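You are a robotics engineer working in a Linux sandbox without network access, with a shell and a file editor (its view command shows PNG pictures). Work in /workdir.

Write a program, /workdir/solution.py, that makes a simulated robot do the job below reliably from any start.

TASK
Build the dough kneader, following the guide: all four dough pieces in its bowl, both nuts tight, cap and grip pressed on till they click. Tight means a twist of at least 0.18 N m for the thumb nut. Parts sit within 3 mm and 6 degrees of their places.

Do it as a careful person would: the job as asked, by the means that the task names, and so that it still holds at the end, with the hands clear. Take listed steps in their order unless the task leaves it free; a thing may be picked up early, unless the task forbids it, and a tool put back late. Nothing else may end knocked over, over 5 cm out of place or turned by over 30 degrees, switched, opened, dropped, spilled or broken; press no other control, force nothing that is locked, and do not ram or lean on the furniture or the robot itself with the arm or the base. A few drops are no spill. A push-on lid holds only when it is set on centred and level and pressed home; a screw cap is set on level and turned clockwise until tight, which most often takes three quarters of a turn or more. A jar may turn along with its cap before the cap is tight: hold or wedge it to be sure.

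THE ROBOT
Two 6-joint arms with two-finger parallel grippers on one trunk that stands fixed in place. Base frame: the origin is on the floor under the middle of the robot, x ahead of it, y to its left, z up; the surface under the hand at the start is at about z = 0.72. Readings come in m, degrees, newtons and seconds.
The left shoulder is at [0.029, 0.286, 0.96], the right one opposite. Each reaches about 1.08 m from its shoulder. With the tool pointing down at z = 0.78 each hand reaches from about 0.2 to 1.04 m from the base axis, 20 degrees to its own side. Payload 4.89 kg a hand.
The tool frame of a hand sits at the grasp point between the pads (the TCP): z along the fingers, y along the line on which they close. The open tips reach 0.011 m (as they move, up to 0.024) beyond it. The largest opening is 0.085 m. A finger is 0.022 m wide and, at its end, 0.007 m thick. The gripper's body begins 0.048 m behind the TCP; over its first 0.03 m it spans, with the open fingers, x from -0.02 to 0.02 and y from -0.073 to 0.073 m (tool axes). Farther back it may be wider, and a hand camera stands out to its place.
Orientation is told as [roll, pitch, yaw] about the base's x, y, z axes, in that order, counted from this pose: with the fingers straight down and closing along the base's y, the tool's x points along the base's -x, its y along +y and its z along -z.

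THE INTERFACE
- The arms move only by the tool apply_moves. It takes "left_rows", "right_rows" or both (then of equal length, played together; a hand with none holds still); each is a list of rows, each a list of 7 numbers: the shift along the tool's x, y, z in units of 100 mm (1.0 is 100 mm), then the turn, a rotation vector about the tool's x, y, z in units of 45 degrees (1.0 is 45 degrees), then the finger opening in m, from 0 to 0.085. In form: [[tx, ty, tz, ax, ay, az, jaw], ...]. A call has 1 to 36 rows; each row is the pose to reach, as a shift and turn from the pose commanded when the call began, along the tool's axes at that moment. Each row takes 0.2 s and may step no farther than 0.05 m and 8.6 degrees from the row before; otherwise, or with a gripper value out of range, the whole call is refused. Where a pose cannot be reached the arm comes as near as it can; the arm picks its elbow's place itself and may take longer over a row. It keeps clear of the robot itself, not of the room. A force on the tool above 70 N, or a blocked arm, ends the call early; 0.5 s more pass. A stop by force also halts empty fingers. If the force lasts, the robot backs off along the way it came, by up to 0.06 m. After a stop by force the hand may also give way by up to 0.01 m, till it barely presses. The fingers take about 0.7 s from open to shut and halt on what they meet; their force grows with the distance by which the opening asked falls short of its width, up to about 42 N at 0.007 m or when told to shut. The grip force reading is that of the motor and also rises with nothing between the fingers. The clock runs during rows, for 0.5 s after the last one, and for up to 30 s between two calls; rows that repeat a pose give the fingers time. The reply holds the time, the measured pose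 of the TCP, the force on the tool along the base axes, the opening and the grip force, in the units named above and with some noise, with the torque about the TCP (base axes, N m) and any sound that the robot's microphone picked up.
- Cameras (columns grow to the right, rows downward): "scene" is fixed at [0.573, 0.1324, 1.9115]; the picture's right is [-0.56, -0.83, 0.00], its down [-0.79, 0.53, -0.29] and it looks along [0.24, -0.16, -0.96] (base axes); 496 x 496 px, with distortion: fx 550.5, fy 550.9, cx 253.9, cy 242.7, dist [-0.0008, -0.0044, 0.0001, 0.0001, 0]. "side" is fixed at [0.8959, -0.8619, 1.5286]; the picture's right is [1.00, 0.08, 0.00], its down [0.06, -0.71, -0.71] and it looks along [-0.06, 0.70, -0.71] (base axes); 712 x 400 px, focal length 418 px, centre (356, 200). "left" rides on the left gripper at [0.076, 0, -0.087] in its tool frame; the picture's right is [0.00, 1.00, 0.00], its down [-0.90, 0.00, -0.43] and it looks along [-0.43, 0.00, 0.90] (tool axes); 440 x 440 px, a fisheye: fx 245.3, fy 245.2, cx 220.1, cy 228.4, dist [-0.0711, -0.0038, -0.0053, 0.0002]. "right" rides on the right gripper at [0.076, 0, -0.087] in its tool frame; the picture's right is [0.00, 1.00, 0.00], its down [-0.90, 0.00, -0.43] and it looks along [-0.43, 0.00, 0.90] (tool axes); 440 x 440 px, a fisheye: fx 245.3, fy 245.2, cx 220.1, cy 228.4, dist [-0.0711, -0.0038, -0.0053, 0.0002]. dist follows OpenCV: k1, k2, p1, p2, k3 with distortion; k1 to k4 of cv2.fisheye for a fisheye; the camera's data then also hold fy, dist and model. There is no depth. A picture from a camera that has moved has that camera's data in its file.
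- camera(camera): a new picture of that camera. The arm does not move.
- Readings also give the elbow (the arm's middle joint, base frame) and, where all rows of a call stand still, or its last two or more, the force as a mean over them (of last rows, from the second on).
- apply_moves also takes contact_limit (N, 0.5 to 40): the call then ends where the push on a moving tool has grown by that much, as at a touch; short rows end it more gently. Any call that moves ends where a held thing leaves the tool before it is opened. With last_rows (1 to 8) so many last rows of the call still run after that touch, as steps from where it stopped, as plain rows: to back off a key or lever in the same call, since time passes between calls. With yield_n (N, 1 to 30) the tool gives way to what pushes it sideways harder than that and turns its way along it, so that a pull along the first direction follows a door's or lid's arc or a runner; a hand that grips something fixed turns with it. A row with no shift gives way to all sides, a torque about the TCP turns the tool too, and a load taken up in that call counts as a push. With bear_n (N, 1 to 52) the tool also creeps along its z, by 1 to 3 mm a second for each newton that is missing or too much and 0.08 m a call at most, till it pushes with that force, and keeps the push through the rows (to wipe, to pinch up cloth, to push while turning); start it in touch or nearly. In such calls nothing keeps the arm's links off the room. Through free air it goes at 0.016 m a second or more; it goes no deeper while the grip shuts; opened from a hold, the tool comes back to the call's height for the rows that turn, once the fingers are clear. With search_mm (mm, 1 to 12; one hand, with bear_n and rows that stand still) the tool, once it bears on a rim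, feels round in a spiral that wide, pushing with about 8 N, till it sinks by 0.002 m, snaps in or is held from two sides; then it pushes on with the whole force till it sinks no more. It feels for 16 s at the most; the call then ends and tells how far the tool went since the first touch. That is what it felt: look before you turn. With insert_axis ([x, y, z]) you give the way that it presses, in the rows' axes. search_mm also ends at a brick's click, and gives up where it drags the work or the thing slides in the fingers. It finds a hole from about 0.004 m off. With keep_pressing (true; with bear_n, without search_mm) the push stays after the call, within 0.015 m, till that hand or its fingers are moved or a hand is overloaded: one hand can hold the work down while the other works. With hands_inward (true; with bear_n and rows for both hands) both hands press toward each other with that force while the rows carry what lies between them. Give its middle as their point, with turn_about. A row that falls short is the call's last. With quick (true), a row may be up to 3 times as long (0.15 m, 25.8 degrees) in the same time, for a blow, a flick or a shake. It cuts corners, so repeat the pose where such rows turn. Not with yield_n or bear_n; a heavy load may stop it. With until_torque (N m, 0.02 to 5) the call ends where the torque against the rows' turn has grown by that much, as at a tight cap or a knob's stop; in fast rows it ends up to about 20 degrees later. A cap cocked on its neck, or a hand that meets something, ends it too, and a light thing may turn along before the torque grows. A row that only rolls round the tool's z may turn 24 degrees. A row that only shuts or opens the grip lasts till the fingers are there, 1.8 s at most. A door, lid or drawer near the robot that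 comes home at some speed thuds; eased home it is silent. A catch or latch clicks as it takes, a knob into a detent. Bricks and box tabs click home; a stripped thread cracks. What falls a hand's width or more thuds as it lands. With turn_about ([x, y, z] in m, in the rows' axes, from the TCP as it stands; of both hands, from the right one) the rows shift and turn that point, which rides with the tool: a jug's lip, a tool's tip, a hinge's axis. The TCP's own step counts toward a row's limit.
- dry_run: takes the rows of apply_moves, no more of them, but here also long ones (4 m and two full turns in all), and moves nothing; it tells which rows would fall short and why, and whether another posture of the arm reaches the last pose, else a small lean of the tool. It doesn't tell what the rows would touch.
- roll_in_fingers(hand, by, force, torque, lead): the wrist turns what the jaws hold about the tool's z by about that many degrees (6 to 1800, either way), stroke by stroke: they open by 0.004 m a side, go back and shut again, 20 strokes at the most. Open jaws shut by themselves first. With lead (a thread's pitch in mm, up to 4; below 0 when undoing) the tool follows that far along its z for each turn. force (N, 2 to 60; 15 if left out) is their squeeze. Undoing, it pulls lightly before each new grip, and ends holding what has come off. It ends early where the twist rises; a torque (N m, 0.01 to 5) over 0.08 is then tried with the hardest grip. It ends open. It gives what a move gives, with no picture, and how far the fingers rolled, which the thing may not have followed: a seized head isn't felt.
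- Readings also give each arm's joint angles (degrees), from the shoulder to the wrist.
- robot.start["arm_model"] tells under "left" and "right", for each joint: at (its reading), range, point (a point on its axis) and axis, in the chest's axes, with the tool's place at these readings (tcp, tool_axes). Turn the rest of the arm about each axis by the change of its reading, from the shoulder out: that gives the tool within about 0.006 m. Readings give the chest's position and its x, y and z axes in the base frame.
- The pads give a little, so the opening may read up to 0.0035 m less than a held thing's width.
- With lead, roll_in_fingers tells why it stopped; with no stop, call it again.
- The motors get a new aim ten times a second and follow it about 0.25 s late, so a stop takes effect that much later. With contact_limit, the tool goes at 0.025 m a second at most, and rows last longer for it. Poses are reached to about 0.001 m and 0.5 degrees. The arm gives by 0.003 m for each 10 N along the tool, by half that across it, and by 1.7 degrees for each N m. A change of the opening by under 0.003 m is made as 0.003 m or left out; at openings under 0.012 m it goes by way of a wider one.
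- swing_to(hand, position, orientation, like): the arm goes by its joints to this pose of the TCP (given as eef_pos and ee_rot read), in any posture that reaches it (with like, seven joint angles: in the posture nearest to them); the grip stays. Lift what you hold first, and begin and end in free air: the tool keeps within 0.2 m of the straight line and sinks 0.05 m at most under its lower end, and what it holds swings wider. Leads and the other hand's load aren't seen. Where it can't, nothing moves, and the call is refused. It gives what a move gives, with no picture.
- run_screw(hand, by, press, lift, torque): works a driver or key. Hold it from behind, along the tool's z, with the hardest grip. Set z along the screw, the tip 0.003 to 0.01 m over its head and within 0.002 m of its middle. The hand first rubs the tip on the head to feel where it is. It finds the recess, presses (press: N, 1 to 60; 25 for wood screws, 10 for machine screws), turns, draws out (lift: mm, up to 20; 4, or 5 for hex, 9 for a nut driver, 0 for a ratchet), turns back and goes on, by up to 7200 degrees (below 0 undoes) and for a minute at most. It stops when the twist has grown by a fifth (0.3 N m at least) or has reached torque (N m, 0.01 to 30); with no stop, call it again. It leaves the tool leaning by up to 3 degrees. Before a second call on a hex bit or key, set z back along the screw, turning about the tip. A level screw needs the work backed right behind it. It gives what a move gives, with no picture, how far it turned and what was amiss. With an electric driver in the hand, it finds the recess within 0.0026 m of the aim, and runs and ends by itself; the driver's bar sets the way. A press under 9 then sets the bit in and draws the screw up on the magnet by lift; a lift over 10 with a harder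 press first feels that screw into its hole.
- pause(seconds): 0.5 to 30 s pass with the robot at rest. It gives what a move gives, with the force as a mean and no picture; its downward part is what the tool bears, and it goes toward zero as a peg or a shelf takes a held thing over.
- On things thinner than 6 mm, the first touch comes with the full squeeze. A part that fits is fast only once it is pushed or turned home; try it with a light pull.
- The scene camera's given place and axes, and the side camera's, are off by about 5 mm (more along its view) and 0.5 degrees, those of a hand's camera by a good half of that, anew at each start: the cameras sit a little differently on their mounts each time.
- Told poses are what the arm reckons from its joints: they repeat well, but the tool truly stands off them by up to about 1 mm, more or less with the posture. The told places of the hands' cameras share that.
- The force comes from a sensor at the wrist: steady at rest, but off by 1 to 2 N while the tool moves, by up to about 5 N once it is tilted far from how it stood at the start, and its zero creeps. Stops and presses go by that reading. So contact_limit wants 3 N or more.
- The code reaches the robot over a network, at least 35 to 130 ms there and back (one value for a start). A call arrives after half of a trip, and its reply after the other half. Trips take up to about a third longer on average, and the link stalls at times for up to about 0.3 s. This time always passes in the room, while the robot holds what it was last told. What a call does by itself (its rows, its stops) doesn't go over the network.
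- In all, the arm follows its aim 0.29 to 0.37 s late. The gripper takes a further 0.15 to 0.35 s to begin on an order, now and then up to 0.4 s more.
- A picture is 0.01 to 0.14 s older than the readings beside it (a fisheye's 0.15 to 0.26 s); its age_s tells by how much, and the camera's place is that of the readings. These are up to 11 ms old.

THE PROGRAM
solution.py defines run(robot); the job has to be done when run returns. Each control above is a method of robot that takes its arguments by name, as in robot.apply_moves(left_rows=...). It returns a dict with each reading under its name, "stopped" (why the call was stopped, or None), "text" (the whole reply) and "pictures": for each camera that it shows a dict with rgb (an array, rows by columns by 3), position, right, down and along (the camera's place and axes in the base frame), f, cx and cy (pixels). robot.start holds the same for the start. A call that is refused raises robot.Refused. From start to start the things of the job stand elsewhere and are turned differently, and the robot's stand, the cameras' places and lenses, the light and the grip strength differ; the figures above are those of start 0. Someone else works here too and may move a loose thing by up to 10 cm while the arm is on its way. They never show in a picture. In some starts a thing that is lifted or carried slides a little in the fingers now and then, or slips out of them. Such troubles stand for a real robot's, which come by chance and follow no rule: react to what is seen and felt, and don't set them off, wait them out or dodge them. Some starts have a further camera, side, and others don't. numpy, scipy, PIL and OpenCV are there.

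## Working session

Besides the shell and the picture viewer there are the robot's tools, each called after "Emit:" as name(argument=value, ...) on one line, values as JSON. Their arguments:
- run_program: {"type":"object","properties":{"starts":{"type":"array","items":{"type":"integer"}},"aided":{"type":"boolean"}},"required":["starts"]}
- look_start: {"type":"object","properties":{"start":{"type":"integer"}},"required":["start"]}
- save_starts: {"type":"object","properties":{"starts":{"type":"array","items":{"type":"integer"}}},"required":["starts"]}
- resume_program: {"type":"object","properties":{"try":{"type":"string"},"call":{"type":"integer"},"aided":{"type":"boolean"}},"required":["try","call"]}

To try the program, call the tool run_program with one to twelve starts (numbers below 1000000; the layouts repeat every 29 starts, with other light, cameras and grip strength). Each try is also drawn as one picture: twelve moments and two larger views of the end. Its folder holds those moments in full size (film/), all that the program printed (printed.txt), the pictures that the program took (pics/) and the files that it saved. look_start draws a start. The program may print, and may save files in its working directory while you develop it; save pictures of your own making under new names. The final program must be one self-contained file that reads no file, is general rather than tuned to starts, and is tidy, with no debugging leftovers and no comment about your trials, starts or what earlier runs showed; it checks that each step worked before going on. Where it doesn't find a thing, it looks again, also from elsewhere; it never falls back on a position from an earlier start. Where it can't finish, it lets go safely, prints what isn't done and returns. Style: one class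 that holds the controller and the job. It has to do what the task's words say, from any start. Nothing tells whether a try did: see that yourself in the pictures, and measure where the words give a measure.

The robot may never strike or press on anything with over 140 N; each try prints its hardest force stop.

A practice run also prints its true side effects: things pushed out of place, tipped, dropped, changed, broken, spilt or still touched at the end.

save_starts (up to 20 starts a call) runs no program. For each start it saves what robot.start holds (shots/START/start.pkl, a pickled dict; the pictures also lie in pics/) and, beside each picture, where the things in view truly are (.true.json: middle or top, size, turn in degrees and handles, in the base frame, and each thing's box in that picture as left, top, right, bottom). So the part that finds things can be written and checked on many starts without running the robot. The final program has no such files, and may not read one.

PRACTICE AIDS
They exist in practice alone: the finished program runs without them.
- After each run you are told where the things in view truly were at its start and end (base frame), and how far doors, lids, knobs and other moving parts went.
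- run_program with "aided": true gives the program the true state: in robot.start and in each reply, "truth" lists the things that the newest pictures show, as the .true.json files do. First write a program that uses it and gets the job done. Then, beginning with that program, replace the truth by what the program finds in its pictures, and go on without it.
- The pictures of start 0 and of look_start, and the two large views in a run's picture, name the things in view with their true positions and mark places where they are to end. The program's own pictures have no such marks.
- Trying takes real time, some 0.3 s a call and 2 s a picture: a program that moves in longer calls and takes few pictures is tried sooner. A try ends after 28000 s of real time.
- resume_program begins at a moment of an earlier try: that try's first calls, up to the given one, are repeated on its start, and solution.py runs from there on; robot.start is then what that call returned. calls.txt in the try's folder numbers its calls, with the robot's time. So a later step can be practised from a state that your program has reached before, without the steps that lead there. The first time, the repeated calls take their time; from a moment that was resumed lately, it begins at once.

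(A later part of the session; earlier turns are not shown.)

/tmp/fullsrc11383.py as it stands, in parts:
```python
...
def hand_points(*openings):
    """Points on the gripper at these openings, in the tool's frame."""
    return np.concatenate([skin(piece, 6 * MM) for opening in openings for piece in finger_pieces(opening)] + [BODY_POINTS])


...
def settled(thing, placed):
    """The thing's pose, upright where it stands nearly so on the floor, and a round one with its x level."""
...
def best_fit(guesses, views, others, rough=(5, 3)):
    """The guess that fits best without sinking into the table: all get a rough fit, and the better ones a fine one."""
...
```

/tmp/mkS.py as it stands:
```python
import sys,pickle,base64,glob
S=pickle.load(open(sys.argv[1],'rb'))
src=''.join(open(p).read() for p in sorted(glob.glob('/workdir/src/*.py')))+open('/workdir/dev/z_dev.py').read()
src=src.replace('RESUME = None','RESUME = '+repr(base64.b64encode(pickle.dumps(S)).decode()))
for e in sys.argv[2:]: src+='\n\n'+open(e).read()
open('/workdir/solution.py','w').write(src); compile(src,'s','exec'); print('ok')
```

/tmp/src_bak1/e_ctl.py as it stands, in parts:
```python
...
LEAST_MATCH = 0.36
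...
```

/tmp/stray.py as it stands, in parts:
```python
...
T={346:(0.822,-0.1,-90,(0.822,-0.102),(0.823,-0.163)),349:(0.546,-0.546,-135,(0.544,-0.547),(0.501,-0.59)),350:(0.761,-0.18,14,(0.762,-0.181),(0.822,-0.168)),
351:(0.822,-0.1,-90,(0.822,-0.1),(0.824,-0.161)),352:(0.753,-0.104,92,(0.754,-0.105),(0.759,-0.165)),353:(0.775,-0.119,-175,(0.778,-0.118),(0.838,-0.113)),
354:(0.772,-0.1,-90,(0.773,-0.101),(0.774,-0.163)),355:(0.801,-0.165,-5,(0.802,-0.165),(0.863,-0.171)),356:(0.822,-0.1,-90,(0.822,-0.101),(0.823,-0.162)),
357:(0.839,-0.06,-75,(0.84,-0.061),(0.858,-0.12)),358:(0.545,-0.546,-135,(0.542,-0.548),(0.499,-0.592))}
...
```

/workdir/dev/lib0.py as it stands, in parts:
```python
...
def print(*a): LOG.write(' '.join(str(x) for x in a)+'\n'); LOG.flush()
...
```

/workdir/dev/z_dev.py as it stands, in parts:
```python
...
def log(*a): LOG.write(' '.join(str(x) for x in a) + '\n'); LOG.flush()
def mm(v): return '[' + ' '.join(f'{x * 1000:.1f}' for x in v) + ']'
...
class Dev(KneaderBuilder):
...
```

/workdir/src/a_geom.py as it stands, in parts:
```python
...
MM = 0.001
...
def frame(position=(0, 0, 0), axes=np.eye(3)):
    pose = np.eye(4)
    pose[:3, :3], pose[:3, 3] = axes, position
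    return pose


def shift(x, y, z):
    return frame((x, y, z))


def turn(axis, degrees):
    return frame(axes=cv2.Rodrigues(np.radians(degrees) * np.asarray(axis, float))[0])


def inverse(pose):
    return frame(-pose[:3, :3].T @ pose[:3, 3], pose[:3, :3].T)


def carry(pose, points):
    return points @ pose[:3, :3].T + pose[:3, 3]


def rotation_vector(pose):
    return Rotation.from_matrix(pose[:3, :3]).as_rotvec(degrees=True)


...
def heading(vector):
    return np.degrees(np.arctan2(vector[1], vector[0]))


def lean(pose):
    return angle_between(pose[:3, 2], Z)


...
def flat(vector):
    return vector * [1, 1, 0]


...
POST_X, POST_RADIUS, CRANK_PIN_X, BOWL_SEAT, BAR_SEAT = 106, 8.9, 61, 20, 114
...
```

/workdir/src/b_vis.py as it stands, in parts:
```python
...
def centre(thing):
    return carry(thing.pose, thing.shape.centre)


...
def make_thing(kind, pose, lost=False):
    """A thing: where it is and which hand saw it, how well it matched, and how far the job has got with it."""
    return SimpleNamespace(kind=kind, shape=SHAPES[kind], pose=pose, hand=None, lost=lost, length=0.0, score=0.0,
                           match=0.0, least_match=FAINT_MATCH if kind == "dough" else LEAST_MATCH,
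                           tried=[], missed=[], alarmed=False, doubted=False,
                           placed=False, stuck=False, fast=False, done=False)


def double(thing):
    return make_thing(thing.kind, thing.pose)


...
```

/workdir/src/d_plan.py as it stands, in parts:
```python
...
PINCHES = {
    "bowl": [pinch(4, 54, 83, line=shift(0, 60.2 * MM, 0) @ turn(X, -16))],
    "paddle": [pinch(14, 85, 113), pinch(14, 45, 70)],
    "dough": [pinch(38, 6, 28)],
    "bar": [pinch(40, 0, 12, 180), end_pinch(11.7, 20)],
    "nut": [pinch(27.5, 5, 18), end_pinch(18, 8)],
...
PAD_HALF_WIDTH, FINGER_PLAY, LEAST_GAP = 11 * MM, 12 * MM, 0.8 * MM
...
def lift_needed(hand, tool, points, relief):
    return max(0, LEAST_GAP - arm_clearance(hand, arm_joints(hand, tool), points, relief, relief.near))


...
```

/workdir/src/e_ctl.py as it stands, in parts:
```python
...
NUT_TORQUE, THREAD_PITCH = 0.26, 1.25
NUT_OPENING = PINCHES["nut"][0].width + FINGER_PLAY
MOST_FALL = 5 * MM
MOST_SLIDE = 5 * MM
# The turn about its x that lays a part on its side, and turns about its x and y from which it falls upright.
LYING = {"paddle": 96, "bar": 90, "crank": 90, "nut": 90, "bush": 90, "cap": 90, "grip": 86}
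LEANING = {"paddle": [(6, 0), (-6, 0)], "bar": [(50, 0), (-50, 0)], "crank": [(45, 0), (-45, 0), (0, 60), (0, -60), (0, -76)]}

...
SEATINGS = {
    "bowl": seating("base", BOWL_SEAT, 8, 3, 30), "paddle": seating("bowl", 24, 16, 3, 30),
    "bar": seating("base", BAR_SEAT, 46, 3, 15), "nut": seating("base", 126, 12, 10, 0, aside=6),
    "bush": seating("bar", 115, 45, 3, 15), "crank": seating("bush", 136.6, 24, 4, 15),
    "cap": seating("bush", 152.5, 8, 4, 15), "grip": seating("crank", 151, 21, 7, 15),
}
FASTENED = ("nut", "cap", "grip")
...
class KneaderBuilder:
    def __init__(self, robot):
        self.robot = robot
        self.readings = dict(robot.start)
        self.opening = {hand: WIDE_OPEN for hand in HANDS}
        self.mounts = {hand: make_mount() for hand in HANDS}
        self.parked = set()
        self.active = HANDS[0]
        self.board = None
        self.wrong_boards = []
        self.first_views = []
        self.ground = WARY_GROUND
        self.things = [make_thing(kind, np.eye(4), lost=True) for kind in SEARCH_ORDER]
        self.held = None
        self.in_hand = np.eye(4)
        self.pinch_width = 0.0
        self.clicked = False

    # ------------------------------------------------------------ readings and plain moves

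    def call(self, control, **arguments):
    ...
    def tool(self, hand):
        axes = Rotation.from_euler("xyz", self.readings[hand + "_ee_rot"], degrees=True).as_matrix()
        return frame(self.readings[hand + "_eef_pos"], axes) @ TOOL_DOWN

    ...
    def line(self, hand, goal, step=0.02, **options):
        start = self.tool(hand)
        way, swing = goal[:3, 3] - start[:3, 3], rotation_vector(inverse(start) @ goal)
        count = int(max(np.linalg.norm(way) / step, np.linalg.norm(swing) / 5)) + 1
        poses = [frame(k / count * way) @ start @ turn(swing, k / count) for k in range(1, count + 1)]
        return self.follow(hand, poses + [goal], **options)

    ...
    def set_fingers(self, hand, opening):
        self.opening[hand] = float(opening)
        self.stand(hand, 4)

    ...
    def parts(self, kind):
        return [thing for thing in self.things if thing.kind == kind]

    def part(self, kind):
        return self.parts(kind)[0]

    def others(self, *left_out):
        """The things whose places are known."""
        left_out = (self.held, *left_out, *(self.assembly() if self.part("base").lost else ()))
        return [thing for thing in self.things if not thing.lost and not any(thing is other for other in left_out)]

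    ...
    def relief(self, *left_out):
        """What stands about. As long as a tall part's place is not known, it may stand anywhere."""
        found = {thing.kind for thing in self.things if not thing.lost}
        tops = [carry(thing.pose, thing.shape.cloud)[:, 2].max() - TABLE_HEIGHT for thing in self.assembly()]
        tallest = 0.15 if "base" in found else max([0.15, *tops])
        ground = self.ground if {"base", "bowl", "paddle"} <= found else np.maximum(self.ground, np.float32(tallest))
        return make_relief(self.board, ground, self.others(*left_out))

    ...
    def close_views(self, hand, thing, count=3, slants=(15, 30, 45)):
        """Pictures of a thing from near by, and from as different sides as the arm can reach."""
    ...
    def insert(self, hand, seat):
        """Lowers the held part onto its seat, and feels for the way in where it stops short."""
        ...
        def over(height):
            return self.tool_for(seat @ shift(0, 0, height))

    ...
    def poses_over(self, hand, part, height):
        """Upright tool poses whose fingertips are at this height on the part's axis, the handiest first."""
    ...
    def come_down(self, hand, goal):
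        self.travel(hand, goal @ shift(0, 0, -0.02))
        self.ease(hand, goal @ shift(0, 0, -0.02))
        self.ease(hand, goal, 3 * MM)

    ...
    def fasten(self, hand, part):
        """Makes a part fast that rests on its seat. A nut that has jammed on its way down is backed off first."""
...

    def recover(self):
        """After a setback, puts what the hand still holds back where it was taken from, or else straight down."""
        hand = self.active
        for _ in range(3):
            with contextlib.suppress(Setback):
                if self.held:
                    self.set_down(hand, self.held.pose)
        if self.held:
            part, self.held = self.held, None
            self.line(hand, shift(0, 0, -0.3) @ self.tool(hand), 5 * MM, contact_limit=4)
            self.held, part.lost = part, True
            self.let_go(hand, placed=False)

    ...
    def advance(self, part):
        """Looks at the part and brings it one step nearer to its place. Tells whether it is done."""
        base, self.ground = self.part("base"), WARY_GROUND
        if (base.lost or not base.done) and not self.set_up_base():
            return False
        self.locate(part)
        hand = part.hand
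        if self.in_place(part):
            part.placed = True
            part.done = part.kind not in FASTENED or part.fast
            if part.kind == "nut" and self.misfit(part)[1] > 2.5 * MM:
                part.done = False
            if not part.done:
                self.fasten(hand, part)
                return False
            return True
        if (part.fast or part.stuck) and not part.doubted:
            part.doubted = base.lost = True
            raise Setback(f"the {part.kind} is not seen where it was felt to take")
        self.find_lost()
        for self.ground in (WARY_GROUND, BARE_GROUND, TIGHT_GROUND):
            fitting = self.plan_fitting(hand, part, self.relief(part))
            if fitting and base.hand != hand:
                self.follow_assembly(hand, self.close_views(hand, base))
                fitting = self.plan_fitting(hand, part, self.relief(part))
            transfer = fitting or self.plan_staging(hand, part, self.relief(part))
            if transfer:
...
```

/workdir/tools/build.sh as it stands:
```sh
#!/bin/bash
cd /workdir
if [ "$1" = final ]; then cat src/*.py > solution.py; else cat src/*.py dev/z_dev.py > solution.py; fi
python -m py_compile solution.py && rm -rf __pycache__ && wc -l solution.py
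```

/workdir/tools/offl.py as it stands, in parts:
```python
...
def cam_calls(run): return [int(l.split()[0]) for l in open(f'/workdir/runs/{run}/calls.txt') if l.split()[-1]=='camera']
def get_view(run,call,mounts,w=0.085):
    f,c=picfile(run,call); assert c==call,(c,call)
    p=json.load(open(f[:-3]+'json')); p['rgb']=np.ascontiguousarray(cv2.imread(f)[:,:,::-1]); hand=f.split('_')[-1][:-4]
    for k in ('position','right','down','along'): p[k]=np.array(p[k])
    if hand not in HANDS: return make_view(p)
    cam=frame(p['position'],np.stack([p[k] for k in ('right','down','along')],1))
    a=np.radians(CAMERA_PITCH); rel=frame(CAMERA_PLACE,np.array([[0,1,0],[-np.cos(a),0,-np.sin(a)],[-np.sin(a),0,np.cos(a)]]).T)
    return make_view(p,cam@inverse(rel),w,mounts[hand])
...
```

```bash
cd /workdir && grep -n "CRANK_PIN_X =\|POST_X" src/a_geom.py src/b_vis.py | head -5; cat > /tmp/stray2.py <<'E'
import sys; sys.path.insert(0,'/tmp'); sys.path.insert(0,'/workdir/tools')
from stray import *
def load(s):
    m,board,things=pickle.load(open(f'/tmp/end{s}.pkl','rb'))
    def rich(d):
        t=make_thing(d['kind'],d['pose']); vars(t).update(d); return t
    b=KneaderBuilder(SimpleNamespace(start={})); b.mounts=m; b.board=rich(board); b.things=[rich(t) for t in things]; return b
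def two(s):
    run=f'053_start{s}'; x,y,yaw,cap,grip=T[s]; b=load(s)
    views=[get_view(run,c,b.mounts) for c in cam_calls(run)[-3:]]
    base=b.part('base'); B=frame([x,y,0])@turn(Z,yaw)
    seen={}
    for name,t in (('cap',b.part('cap')),('grip',b.part('grip')),('n0',b.parts('nut')[0]),('n1',b.parts('nut')[1])):
        f=best_fit([double(t)],views,b.others(t)); seen[name]=carry(inverse(base.pose),centre(f))*1000; seen[name+'m']=f.match
    mid=(seen['n0']+seen['n1'])/2; d=np.sign(seen['grip'][0])
    R=turn(Z,-((heading(seen['n1']-seen['n0'])+90)%180-90))
    out=f"{s} lean {lean(base.pose):.2f} nuts {np.round(seen['n0'],1)} {np.round(seen['n1'],1)} m {seen['n0m']:.2f} {seen['n1m']:.2f}"
    for k,t in (('cap',cap),('grip',grip)):
        e=carry(R,seen[k]-mid)[:2]*d; te=carry(inverse(B),np.array([*t,0]))[:2]*1000*d
        if k=='grip': e[0]-=CRANK_PIN_X; te[0]-=CRANK_PIN_X
        out+=f' | {k} {np.round(e,1)} told {np.round(te,1)}'
    return out
if __name__=='__main__':
    with Pool(2) as P:
        for o in P.imap(two,T): print(o,flush=True)
E
python /tmp/stray2.py
```

```text
src/a_geom.py:174:POST_X, POST_RADIUS, CRANK_PIN_X, BOWL_SEAT, BAR_SEAT = 106, 8.9, 61, 20, 114
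src/a_geom.py:180:        *[lathe((17.9, POST_RADIUS), (BAR_SEAT, POST_RADIUS), (BAR_SEAT, 3.2), (138, 3.2), x=x) for x in (-POST_X, POST_X)],
src/a_geom.py:191:        *[lathe((0, 4.4), (11.7, 4.4), x=x, hole=True) for x in (-POST_X, POST_X)], step=3 * MM),
346 lean 0.46 nuts [-107.7    0.   134.8] [105.1  -0.6 135.5] m 0.65 0.59 | cap [1.6 0.1] told [2. 0.] | grip [1.9 1. ] told [2. 1.]
349 lean 0.40 nuts [-108.8    0.7  134.6] [104.7   0.4 135.6] m 0.68 0.61 | cap [ 1.5 -0.4] told [ 2.1 -0.7] | grip [ 2.3 -0.3] told [ 1.9 -0.7]
350 lean 0.23 nuts [-1.064e+02  1.000e-01  1.333e+02] [106.1   1.1 133.6] m 0.67 0.71 | cap [ 1.2 -0. ] told [ 0.7 -1.2] | grip [ 1.2 -1.4] told [ 1.1 -3.1]
351 lean 0.25 nuts [-106.4    0.3  134.9] [106.   -0.3 134.4] m 0.63 0.56 | cap [-0.9  0.5] told [0. 0.] | grip [-0.7  1.6] told [0. 2.]
352 lean 0.53 nuts [-105.7    0.6  134.4] [ 1.075e+02 -1.000e-01  1.334e+02] m 0.59 0.69 | cap [1.7 1. ] told [1. 1.] | grip [1.4 3.7] told [0.2 3.9]
353 lean 0.17 nuts [-105.3    1.   135. ] [107.5   0.4 134.3] m 0.62 0.69 | cap [2.4 1.4] told [3.1 0.7] | grip [2.5 1.4] told [2.3 0.5]
354 lean 0.29 nuts [-106.8   -0.3  134.6] [105.6  -1.7 134.8] m 0.65 0.62 | cap [1.1 1. ] told [1. 1.] | grip [1.4 2.4] told [2. 2.]
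355 lean 0.19 nuts [-105.9    0.5  134.6] [105.5  -0.  135. ] m 0.69 0.61 | cap [1.4 0.5] told [1.  0.1] | grip [1.1 0.7] told [ 1.3 -0.6]
356 lean 0.36 nuts [-108.3    0.6  134.8] [105.    0.2 135.3] m 0.61 0.61 | cap [1.  0.1] told [1. 0.] | grip [1.5 0.2] told [1. 1.]
357 lean 0.17 nuts [-107.6    0.3  134.3] [1.046e+02 1.000e-01 1.354e+02] m 0.71 0.60 | cap [1.7 1. ] told [1.2 0.7] | grip [1.7 2.7] told [1.9 2.8]
358 lean 0.20 nuts [-106.8    0.6  134.2] [105.3   0.6 134.8] m 0.64 0.57 | cap [ 3.9 -0.4] told [ 3.5 -0.7] | grip [4.1 0.2] told [4.1 0. ]
```

```bash
cd /workdir && grep -n "^def flat" -A3 src/a_geom.py && python - <<'E'
p='src/e_ctl.py'; s=open(p).read()
def rep(old,new):
    global s
    assert s.count(old)==1,old
    s=s.replace(old,new)
rep('''NUT_OPENING = PINCHES["nut"][0].width + FINGER_PLAY
MOST_FALL = 5 * MM
MOST_SLIDE = 5 * MM
''','''NUT_OPENING = PINCHES["nut"][0].width + FINGER_PLAY
GRIP_OPENING = PINCHES["grip"][0].width + FINGER_PLAY
MOST_FALL = 5 * MM
MOST_SLIDE = 5 * MM
MOST_STRAY, MOST_NUDGES = 2.2 * MM, 4
''')
rep('''        self.clicked = False

    # ------------------------------------------------------------ readings''','''        self.clicked = False
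        self.nudges = 0

    # ------------------------------------------------------------ readings''')
rep('''    def recover(self):
''','''    def measure_crank(self, hand):
        """Measures the crank by its cap and grip. Returns the pose that centres it between the nuts, in line with them."""
        base, marks = self.part("base").pose, (self.part("cap"), self.part("grip"), *self.parts("nut"))
        views = self.close_views(hand, self.part("grip"))
        for part in marks:
            seen = best_fit([double(part)], views, self.others(part))
            if seen.match > LEAST_MATCH and np.linalg.norm(centre(seen) - centre(part)) < 7 * MM:
                part.pose = settled(seen, True)
        hub, pin, near, far = (flat(carry(inverse(base), centre(part))) + SEATINGS["crank"].height * Z for part in marks)
        self.part("crank").pose = base @ frame(hub) @ turn(Z, heading(pin - hub))
        return base @ frame((near + far) / 2) @ turn(Z, heading((near - far) * ((near - far) @ (pin - hub))))

    def true_up(self, hand):
        """Pressing pushes the crank aside by its play, so it is drawn back by its grip. Tells whether that is over."""
        crank, cap, grip = map(self.part, ("crank", "cap", "grip"))
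        back = self.measure_crank(hand) @ inverse(crank.pose)
        stray = max(np.linalg.norm(carry(back, centre(part)) - centre(part)) for part in (cap, grip))
        if stray < MOST_STRAY:
            return True
        if self.nudges == MOST_NUDGES:
            print(f"The crank stays {stray / MM:.1f} mm off the middle of its play.")
            return True
        self.nudges += 1
        self.opening[hand] = GRIP_OPENING
        self.come_down(hand, self.poses_over(hand, grip, 28 * MM)[0])
        self.set_fingers(hand, 0)
        self.line(hand, back @ self.tool(hand), MM, contact_limit=6)
        self.set_fingers(hand, GRIP_OPENING)
        self.line(hand, self.tool(hand) @ shift(0, 0, -0.025), 0.007)
        for part in (crank, cap, grip):
            part.pose = back @ part.pose
        return False

    def recover(self):
''')
rep('''                self.fasten(hand, part)
                return False
            return True
''','''                self.fasten(hand, part)
                return False
            if part.kind == "grip":
                part.done = self.true_up(hand)
            return True
''')
rep('''        """Looks at the part and brings it one step nearer to its place. Tells whether it is done."""''','''        """Looks at the part and brings it one step nearer to its place. Tells whether it sits there, made fast."""''')
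open(p,'w').write(s)
E
cat > /tmp/logtrue.py <<'E'
def _measure(self, hand):
    true = KneaderBuilder.measure_crank(self, hand); back = true @ inverse(self.part('crank').pose)
    log('  STRAY', [mm(carry(back, centre(self.part(k))) - centre(self.part(k))) for k in ('cap', 'grip')], np.round(rotation_vector(back), 1))
    return true
Dev.measure_crank = _measure
E
cat > /tmp/stEnd.py <<'E'
import sys; sys.path.insert(0,'/tmp'); sys.path.insert(0,'/workdir/tools')
from stray2 import *
s=int(sys.argv[1]); b=load(s); run=f'053_start{s}'
for k in FASTENED:
    for t in b.parts(k): t.fast=True
for t in b.things: t.hand='right'
b.part('grip').done=False
def plain(t): return {k:v for k,v in vars(t).items() if k!='shape'}
n=cam_calls(run)[-1]
pickle.dump((dict(opening=b.opening,mounts=b.mounts,parked={'left'},active='right',n=n),plain(b.board),[plain(t) for t in b.things]),open(f'/tmp/S{s}.pkl','wb'))
views=[get_view(run,c,b.mounts) for c in cam_calls(run)[-3:]]
b.close_views=lambda *a,**k: views
true=b.measure_crank('right'); back=true@inverse(b.part('crank').pose)
print(s,'last picture',n,[np.round((carry(back,centre(b.part(k)))-centre(b.part(k)))*1000,1) for k in ('cap','grip')],np.round(rotation_vector(back),1))
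b.opening['right']=GRIP_OPENING
P=b.poses_over('right',b.part('grip'),28*MM); print(len(P),np.round(P[0][:3,3],4), lift_needed('right',P[0],hand_points(GRIP_OPENING),b.relief(b.part('grip'))))
E
for s in 358 352 353 357 351; do python /tmp/stEnd.py $s; done; python /tmp/mkS.py /tmp/S358.pkl /tmp/logtrue.py
```

```text
80:def flat(vector):
81-    return vector * [1, 1, 0]
82-
83-
358 last picture 618 [array([3.1, 2.4, 0. ]), array([2.6, 2.9, 0. ])] [ 0.   0.  -0.6]
22 [ 0.4993 -0.5912  0.9304] 0
352 last picture 659 [array([-1.1,  1.6,  0. ]), array([-3.8,  1.5,  0. ])] [-0.   0.  -2.5]
22 [ 0.7604 -0.1637  0.9301] 0
353 last picture 901 [array([-2.2, -1.6,  0. ]), array([-2.2, -1.6,  0. ])] [ 0. -0.  0.]
22 [ 0.8394 -0.1114  0.9301] 0
357 last picture 931 [array([-1.4,  1.4,  0. ]), array([-3.1,  0.9,  0. ])] [-0.   0.  -1.7]
23 [ 0.8568 -0.1198  0.931 ] 0
351 last picture 583 [array([-0.5, -0.9,  0. ]), array([-1.6, -0.9,  0. ])] [-0. -0. -1.]
22 [ 0.8245 -0.1586  0.9307] 0
ok
```

Emit:
resume_program(try="053_start358", call=618)

```text
start 358: the program ran to its end; ended at 1868 s after 38 calls; force stops 0; side effects: none; picture: runs/059_start358/film.png
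truly, at the start (base frame, m): kneader base middle [0.546, -0.546, 0.798], turned -135.0 degrees; kneader bowl middle [0.769, -0.408, 0.769], turned -135.0 degrees; dough paddle middle [0.454, -0.772, 0.797], turned -135.0 degrees; dough piece middle [0.606, -0.158, 0.736], turned 151.0 degrees; dough piece middle [0.676, -0.264, 0.745], turned -92.0 degrees; dough piece middle [0.552, -0.22, 0.736], turned -48.0 degrees; dough piece middle [0.532, -0.308, 0.74], turned 83.0 degrees; cross bar middle [0.341, -0.751, 0.735], turned -135.0 degrees; brass bush middle [0.235, -0.653, 0.739], turned -72.0 degrees; crank arm middle [0.35, -0.491, 0.744], turned 66.0 degrees; thumb nut middle [0.387, -0.878, 0.738], turned -35.0 degrees; thumb nut middle [0.332, -0.954, 0.738], turned -55.0 degrees; red cap middle [0.154, -0.752, 0.736], turned -94.0 degrees; wooden grip middle [0.876, -0.298, 0.741], turned -132.0 degrees; orange t-shirt middle [0.14, -0.982, 0.752], its own corners (two of the hem, then the upper outer ends) [[0.08, -0.929, 0.721], [0.137, -0.974, 0.721], [0.105, -1.086, 0.721], [0.155, -0.889, 0.721]], the middle of its top edge [0.183, -1.057, 0.725], 21% lying open
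truly, at the end (base frame, m): kneader base middle [0.545, -0.546, 0.798], turned -135.0 degrees; kneader bowl middle [0.545, -0.545, 0.789], turned -150.0 degrees; dough paddle middle [0.545, -0.545, 0.821], turned -135.0 degrees; dough piece middle [0.543, -0.511, 0.769], turned 67.0 degrees; dough piece middle [0.548, -0.585, 0.769], turned -169.0 degrees; dough piece middle [0.506, -0.546, 0.769], turned -46.0 degrees; dough piece middle [0.585, -0.554, 0.769], turned 68.0 degrees; cross bar middle [0.544, -0.546, 0.849], turned 45.0 degrees; brass bush middle [0.545, -0.546, 0.854], turned -45.0 degrees; crank arm middle [0.523, -0.568, 0.883], turned -135.0 degrees; thumb nut middle [0.62, -0.471, 0.864], turned -6.0 degrees; thumb nut middle [0.47, -0.621, 0.864], turned -45.0 degrees; red cap middle [0.544, -0.546, 0.889], turned -17.0 degrees; wooden grip middle [0.501, -0.59, 0.9], turned 123.0 degrees; grey work board middle [0.546, -0.546, 0.724], turned -135.0 degrees; kneader guide middle [0.732, -0.732, 0.853], turned -135.0 degrees
The kneader is built.
```

```bash
cd /workdir && cp dev/solution_053.py solution.py && d=$(ls -d runs/* | tail -1) && echo $d && grep -v "^     fit" $d/log.txt | cut -c1-240
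```

```text
runs/059_start358
== find_parts  call 618 t 1790 cpu 0 pics 0
== set_up_base  call 618 t 1790 cpu 0 pics 0
  > locate base
   views till # 624
  inspect right base  True 0.58 at [544.3 -545.4 798.7] lean 0.3
== advance grip call 624 t 1801 cpu 2 pics 3
  > locate grip
   views till # 630
  > follow_assembly right grip
  inspect right grip placed True 0.55 at [498.1 -591.1 901.6] lean 3.2
  in_place grip True [ 1.  -0.5  2.9]  fast True
   views till # 636
  STRAY ['[2.8 2.3 0.0]', '[2.7 2.4 0.0]'] [ 0.   0.  -0.1]
   # 638 1831s right=6 contact_limit=5 [499.2 -591.4 949.5] [0.2, 0.1, -45.0] F [-0.2, -1.2, 0.6] T [0.21, -0.02, 0.02] w 37.5 f 0.1  
   # 639 1833s right=8 contact_limit=5 [499.4 -590.9 930.7] [0.5, -0.2, -45.0] F [-0.3, -1.2, 0.4] T [0.2, -0.05, 0.03] w 37.5 f 0.2  
   # 640 1835s right=4 [499.4 -590.9 930.8] [0.5, -0.2, -45.0] F [-0.2, -1.2, 0.8] T [0.19, -0.02, 0.03] w 26.5 f 34.6  
   # 641 1837s right=5 contact_limit=6 [501.7 -589.0 931.0] [0.2, -0.2, -45.0] F [-2.8, -3.5, 3.0] T [0.09, 0.11, 0.04] w 26.5 f 34.7  
   # 642 1840s right=4 [501.6 -589.0 931.2] [0.1, -0.2, -45.0] F [0.0, -1.3, 0.3] T [0.21, -0.01, 0.03] w 38.0 f 0.0  
   # 643 1841s right=5 [501.6 -588.4 955.5] [0.6, -0.2, -45.0] F [0.3, -0.7, -0.2] T [0.15, 0.05, 0.01] w 38.0 f 0.0  
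== advance grip call 643 t 1841 cpu 5 pics 9
  > locate grip
   views till # 649
  > follow_assembly right grip
  inspect right grip placed True 0.62 at [500.4 -589.6 901.7] lean 2.5
  in_place grip True [ 1.  -0.6  2.3]  fast True
   views till # 655
  STRAY ['[1.7 0.9 0.0]', '[1.2 1.4 0.0]'] [ 0.   0.  -0.7]
END call 656 t 1868 cpu 8 pics 15
```

```bash
cd /workdir && tools/build.sh final && cp solution.py dev/solution_060.py && grep -c -i -E "truth|pickle|RESUME|imwrite|debug|trial" solution.py; diff dev/solution_053.py solution.py; awk 'length>135' solution.py | wc -l
```

```text
2247 solution.py
0
1259a1260
> GRIP_OPENING = PINCHES["grip"][0].width + FINGER_PLAY
1261a1263
> MOST_STRAY, MOST_NUDGES = 2.2 * MM, 4
1305a1308
>         self.nudges = 0
2041a2045,2077
>     def measure_crank(self, hand):
>         """Measures the crank by its cap and grip. Returns the pose that centres it between the nuts, in line with them."""
>         base, marks = self.part("base").pose, (self.part("cap"), self.part("grip"), *self.parts("nut"))
>         views = self.close_views(hand, self.part("grip"))
>         for part in marks:
>             seen = best_fit([double(part)], views, self.others(part))
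>             if seen.match > LEAST_MATCH and np.linalg.norm(centre(seen) - centre(part)) < 7 * MM:
>                 part.pose = settled(seen, True)
>         hub, pin, near, far = (flat(carry(inverse(base), centre(part))) + SEATINGS["crank"].height * Z for part in marks)
>         self.part("crank").pose = base @ frame(hub) @ turn(Z, heading(pin - hub))
>         return base @ frame((near + far) / 2) @ turn(Z, heading((near - far) * ((near - far) @ (pin - hub))))
> 
>     def true_up(self, hand):
>         """Pressing pushes the crank aside by its play, so it is drawn back by its grip. Tells whether that is over."""
>         crank, cap, grip = map(self.part, ("crank", "cap", "grip"))
>         back = self.measure_crank(hand) @ inverse(crank.pose)
>         stray = max(np.linalg.norm(carry(back, centre(part)) - centre(part)) for part in (cap, grip))
>         if stray < MOST_STRAY:
>             return True
>         if self.nudges == MOST_NUDGES:
>             print(f"The crank stays {stray / MM:.1f} mm off the middle of its play.")
>             return True
>         self.nudges += 1
>         self.opening[hand] = GRIP_OPENING
>         self.come_down(hand, self.poses_over(hand, grip, 28 * MM)[0])
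>         self.set_fingers(hand, 0)
>         self.line(hand, back @ self.tool(hand), MM, contact_limit=6)
>         self.set_fingers(hand, GRIP_OPENING)
>         self.line(hand, self.tool(hand) @ shift(0, 0, -0.025), 0.007)
>         for part in (crank, cap, grip):
>             part.pose = back @ part.pose
>         return False
> 
2130c2166
<         """Looks at the part and brings it one step nearer to its place. Tells whether it is done."""
---
>         """Looks at the part and brings it one step nearer to its place. Tells whether it sits there, made fast."""
2143a2180,2181
>             if part.kind == "grip":
>                 part.done = self.true_up(hand)
0
```

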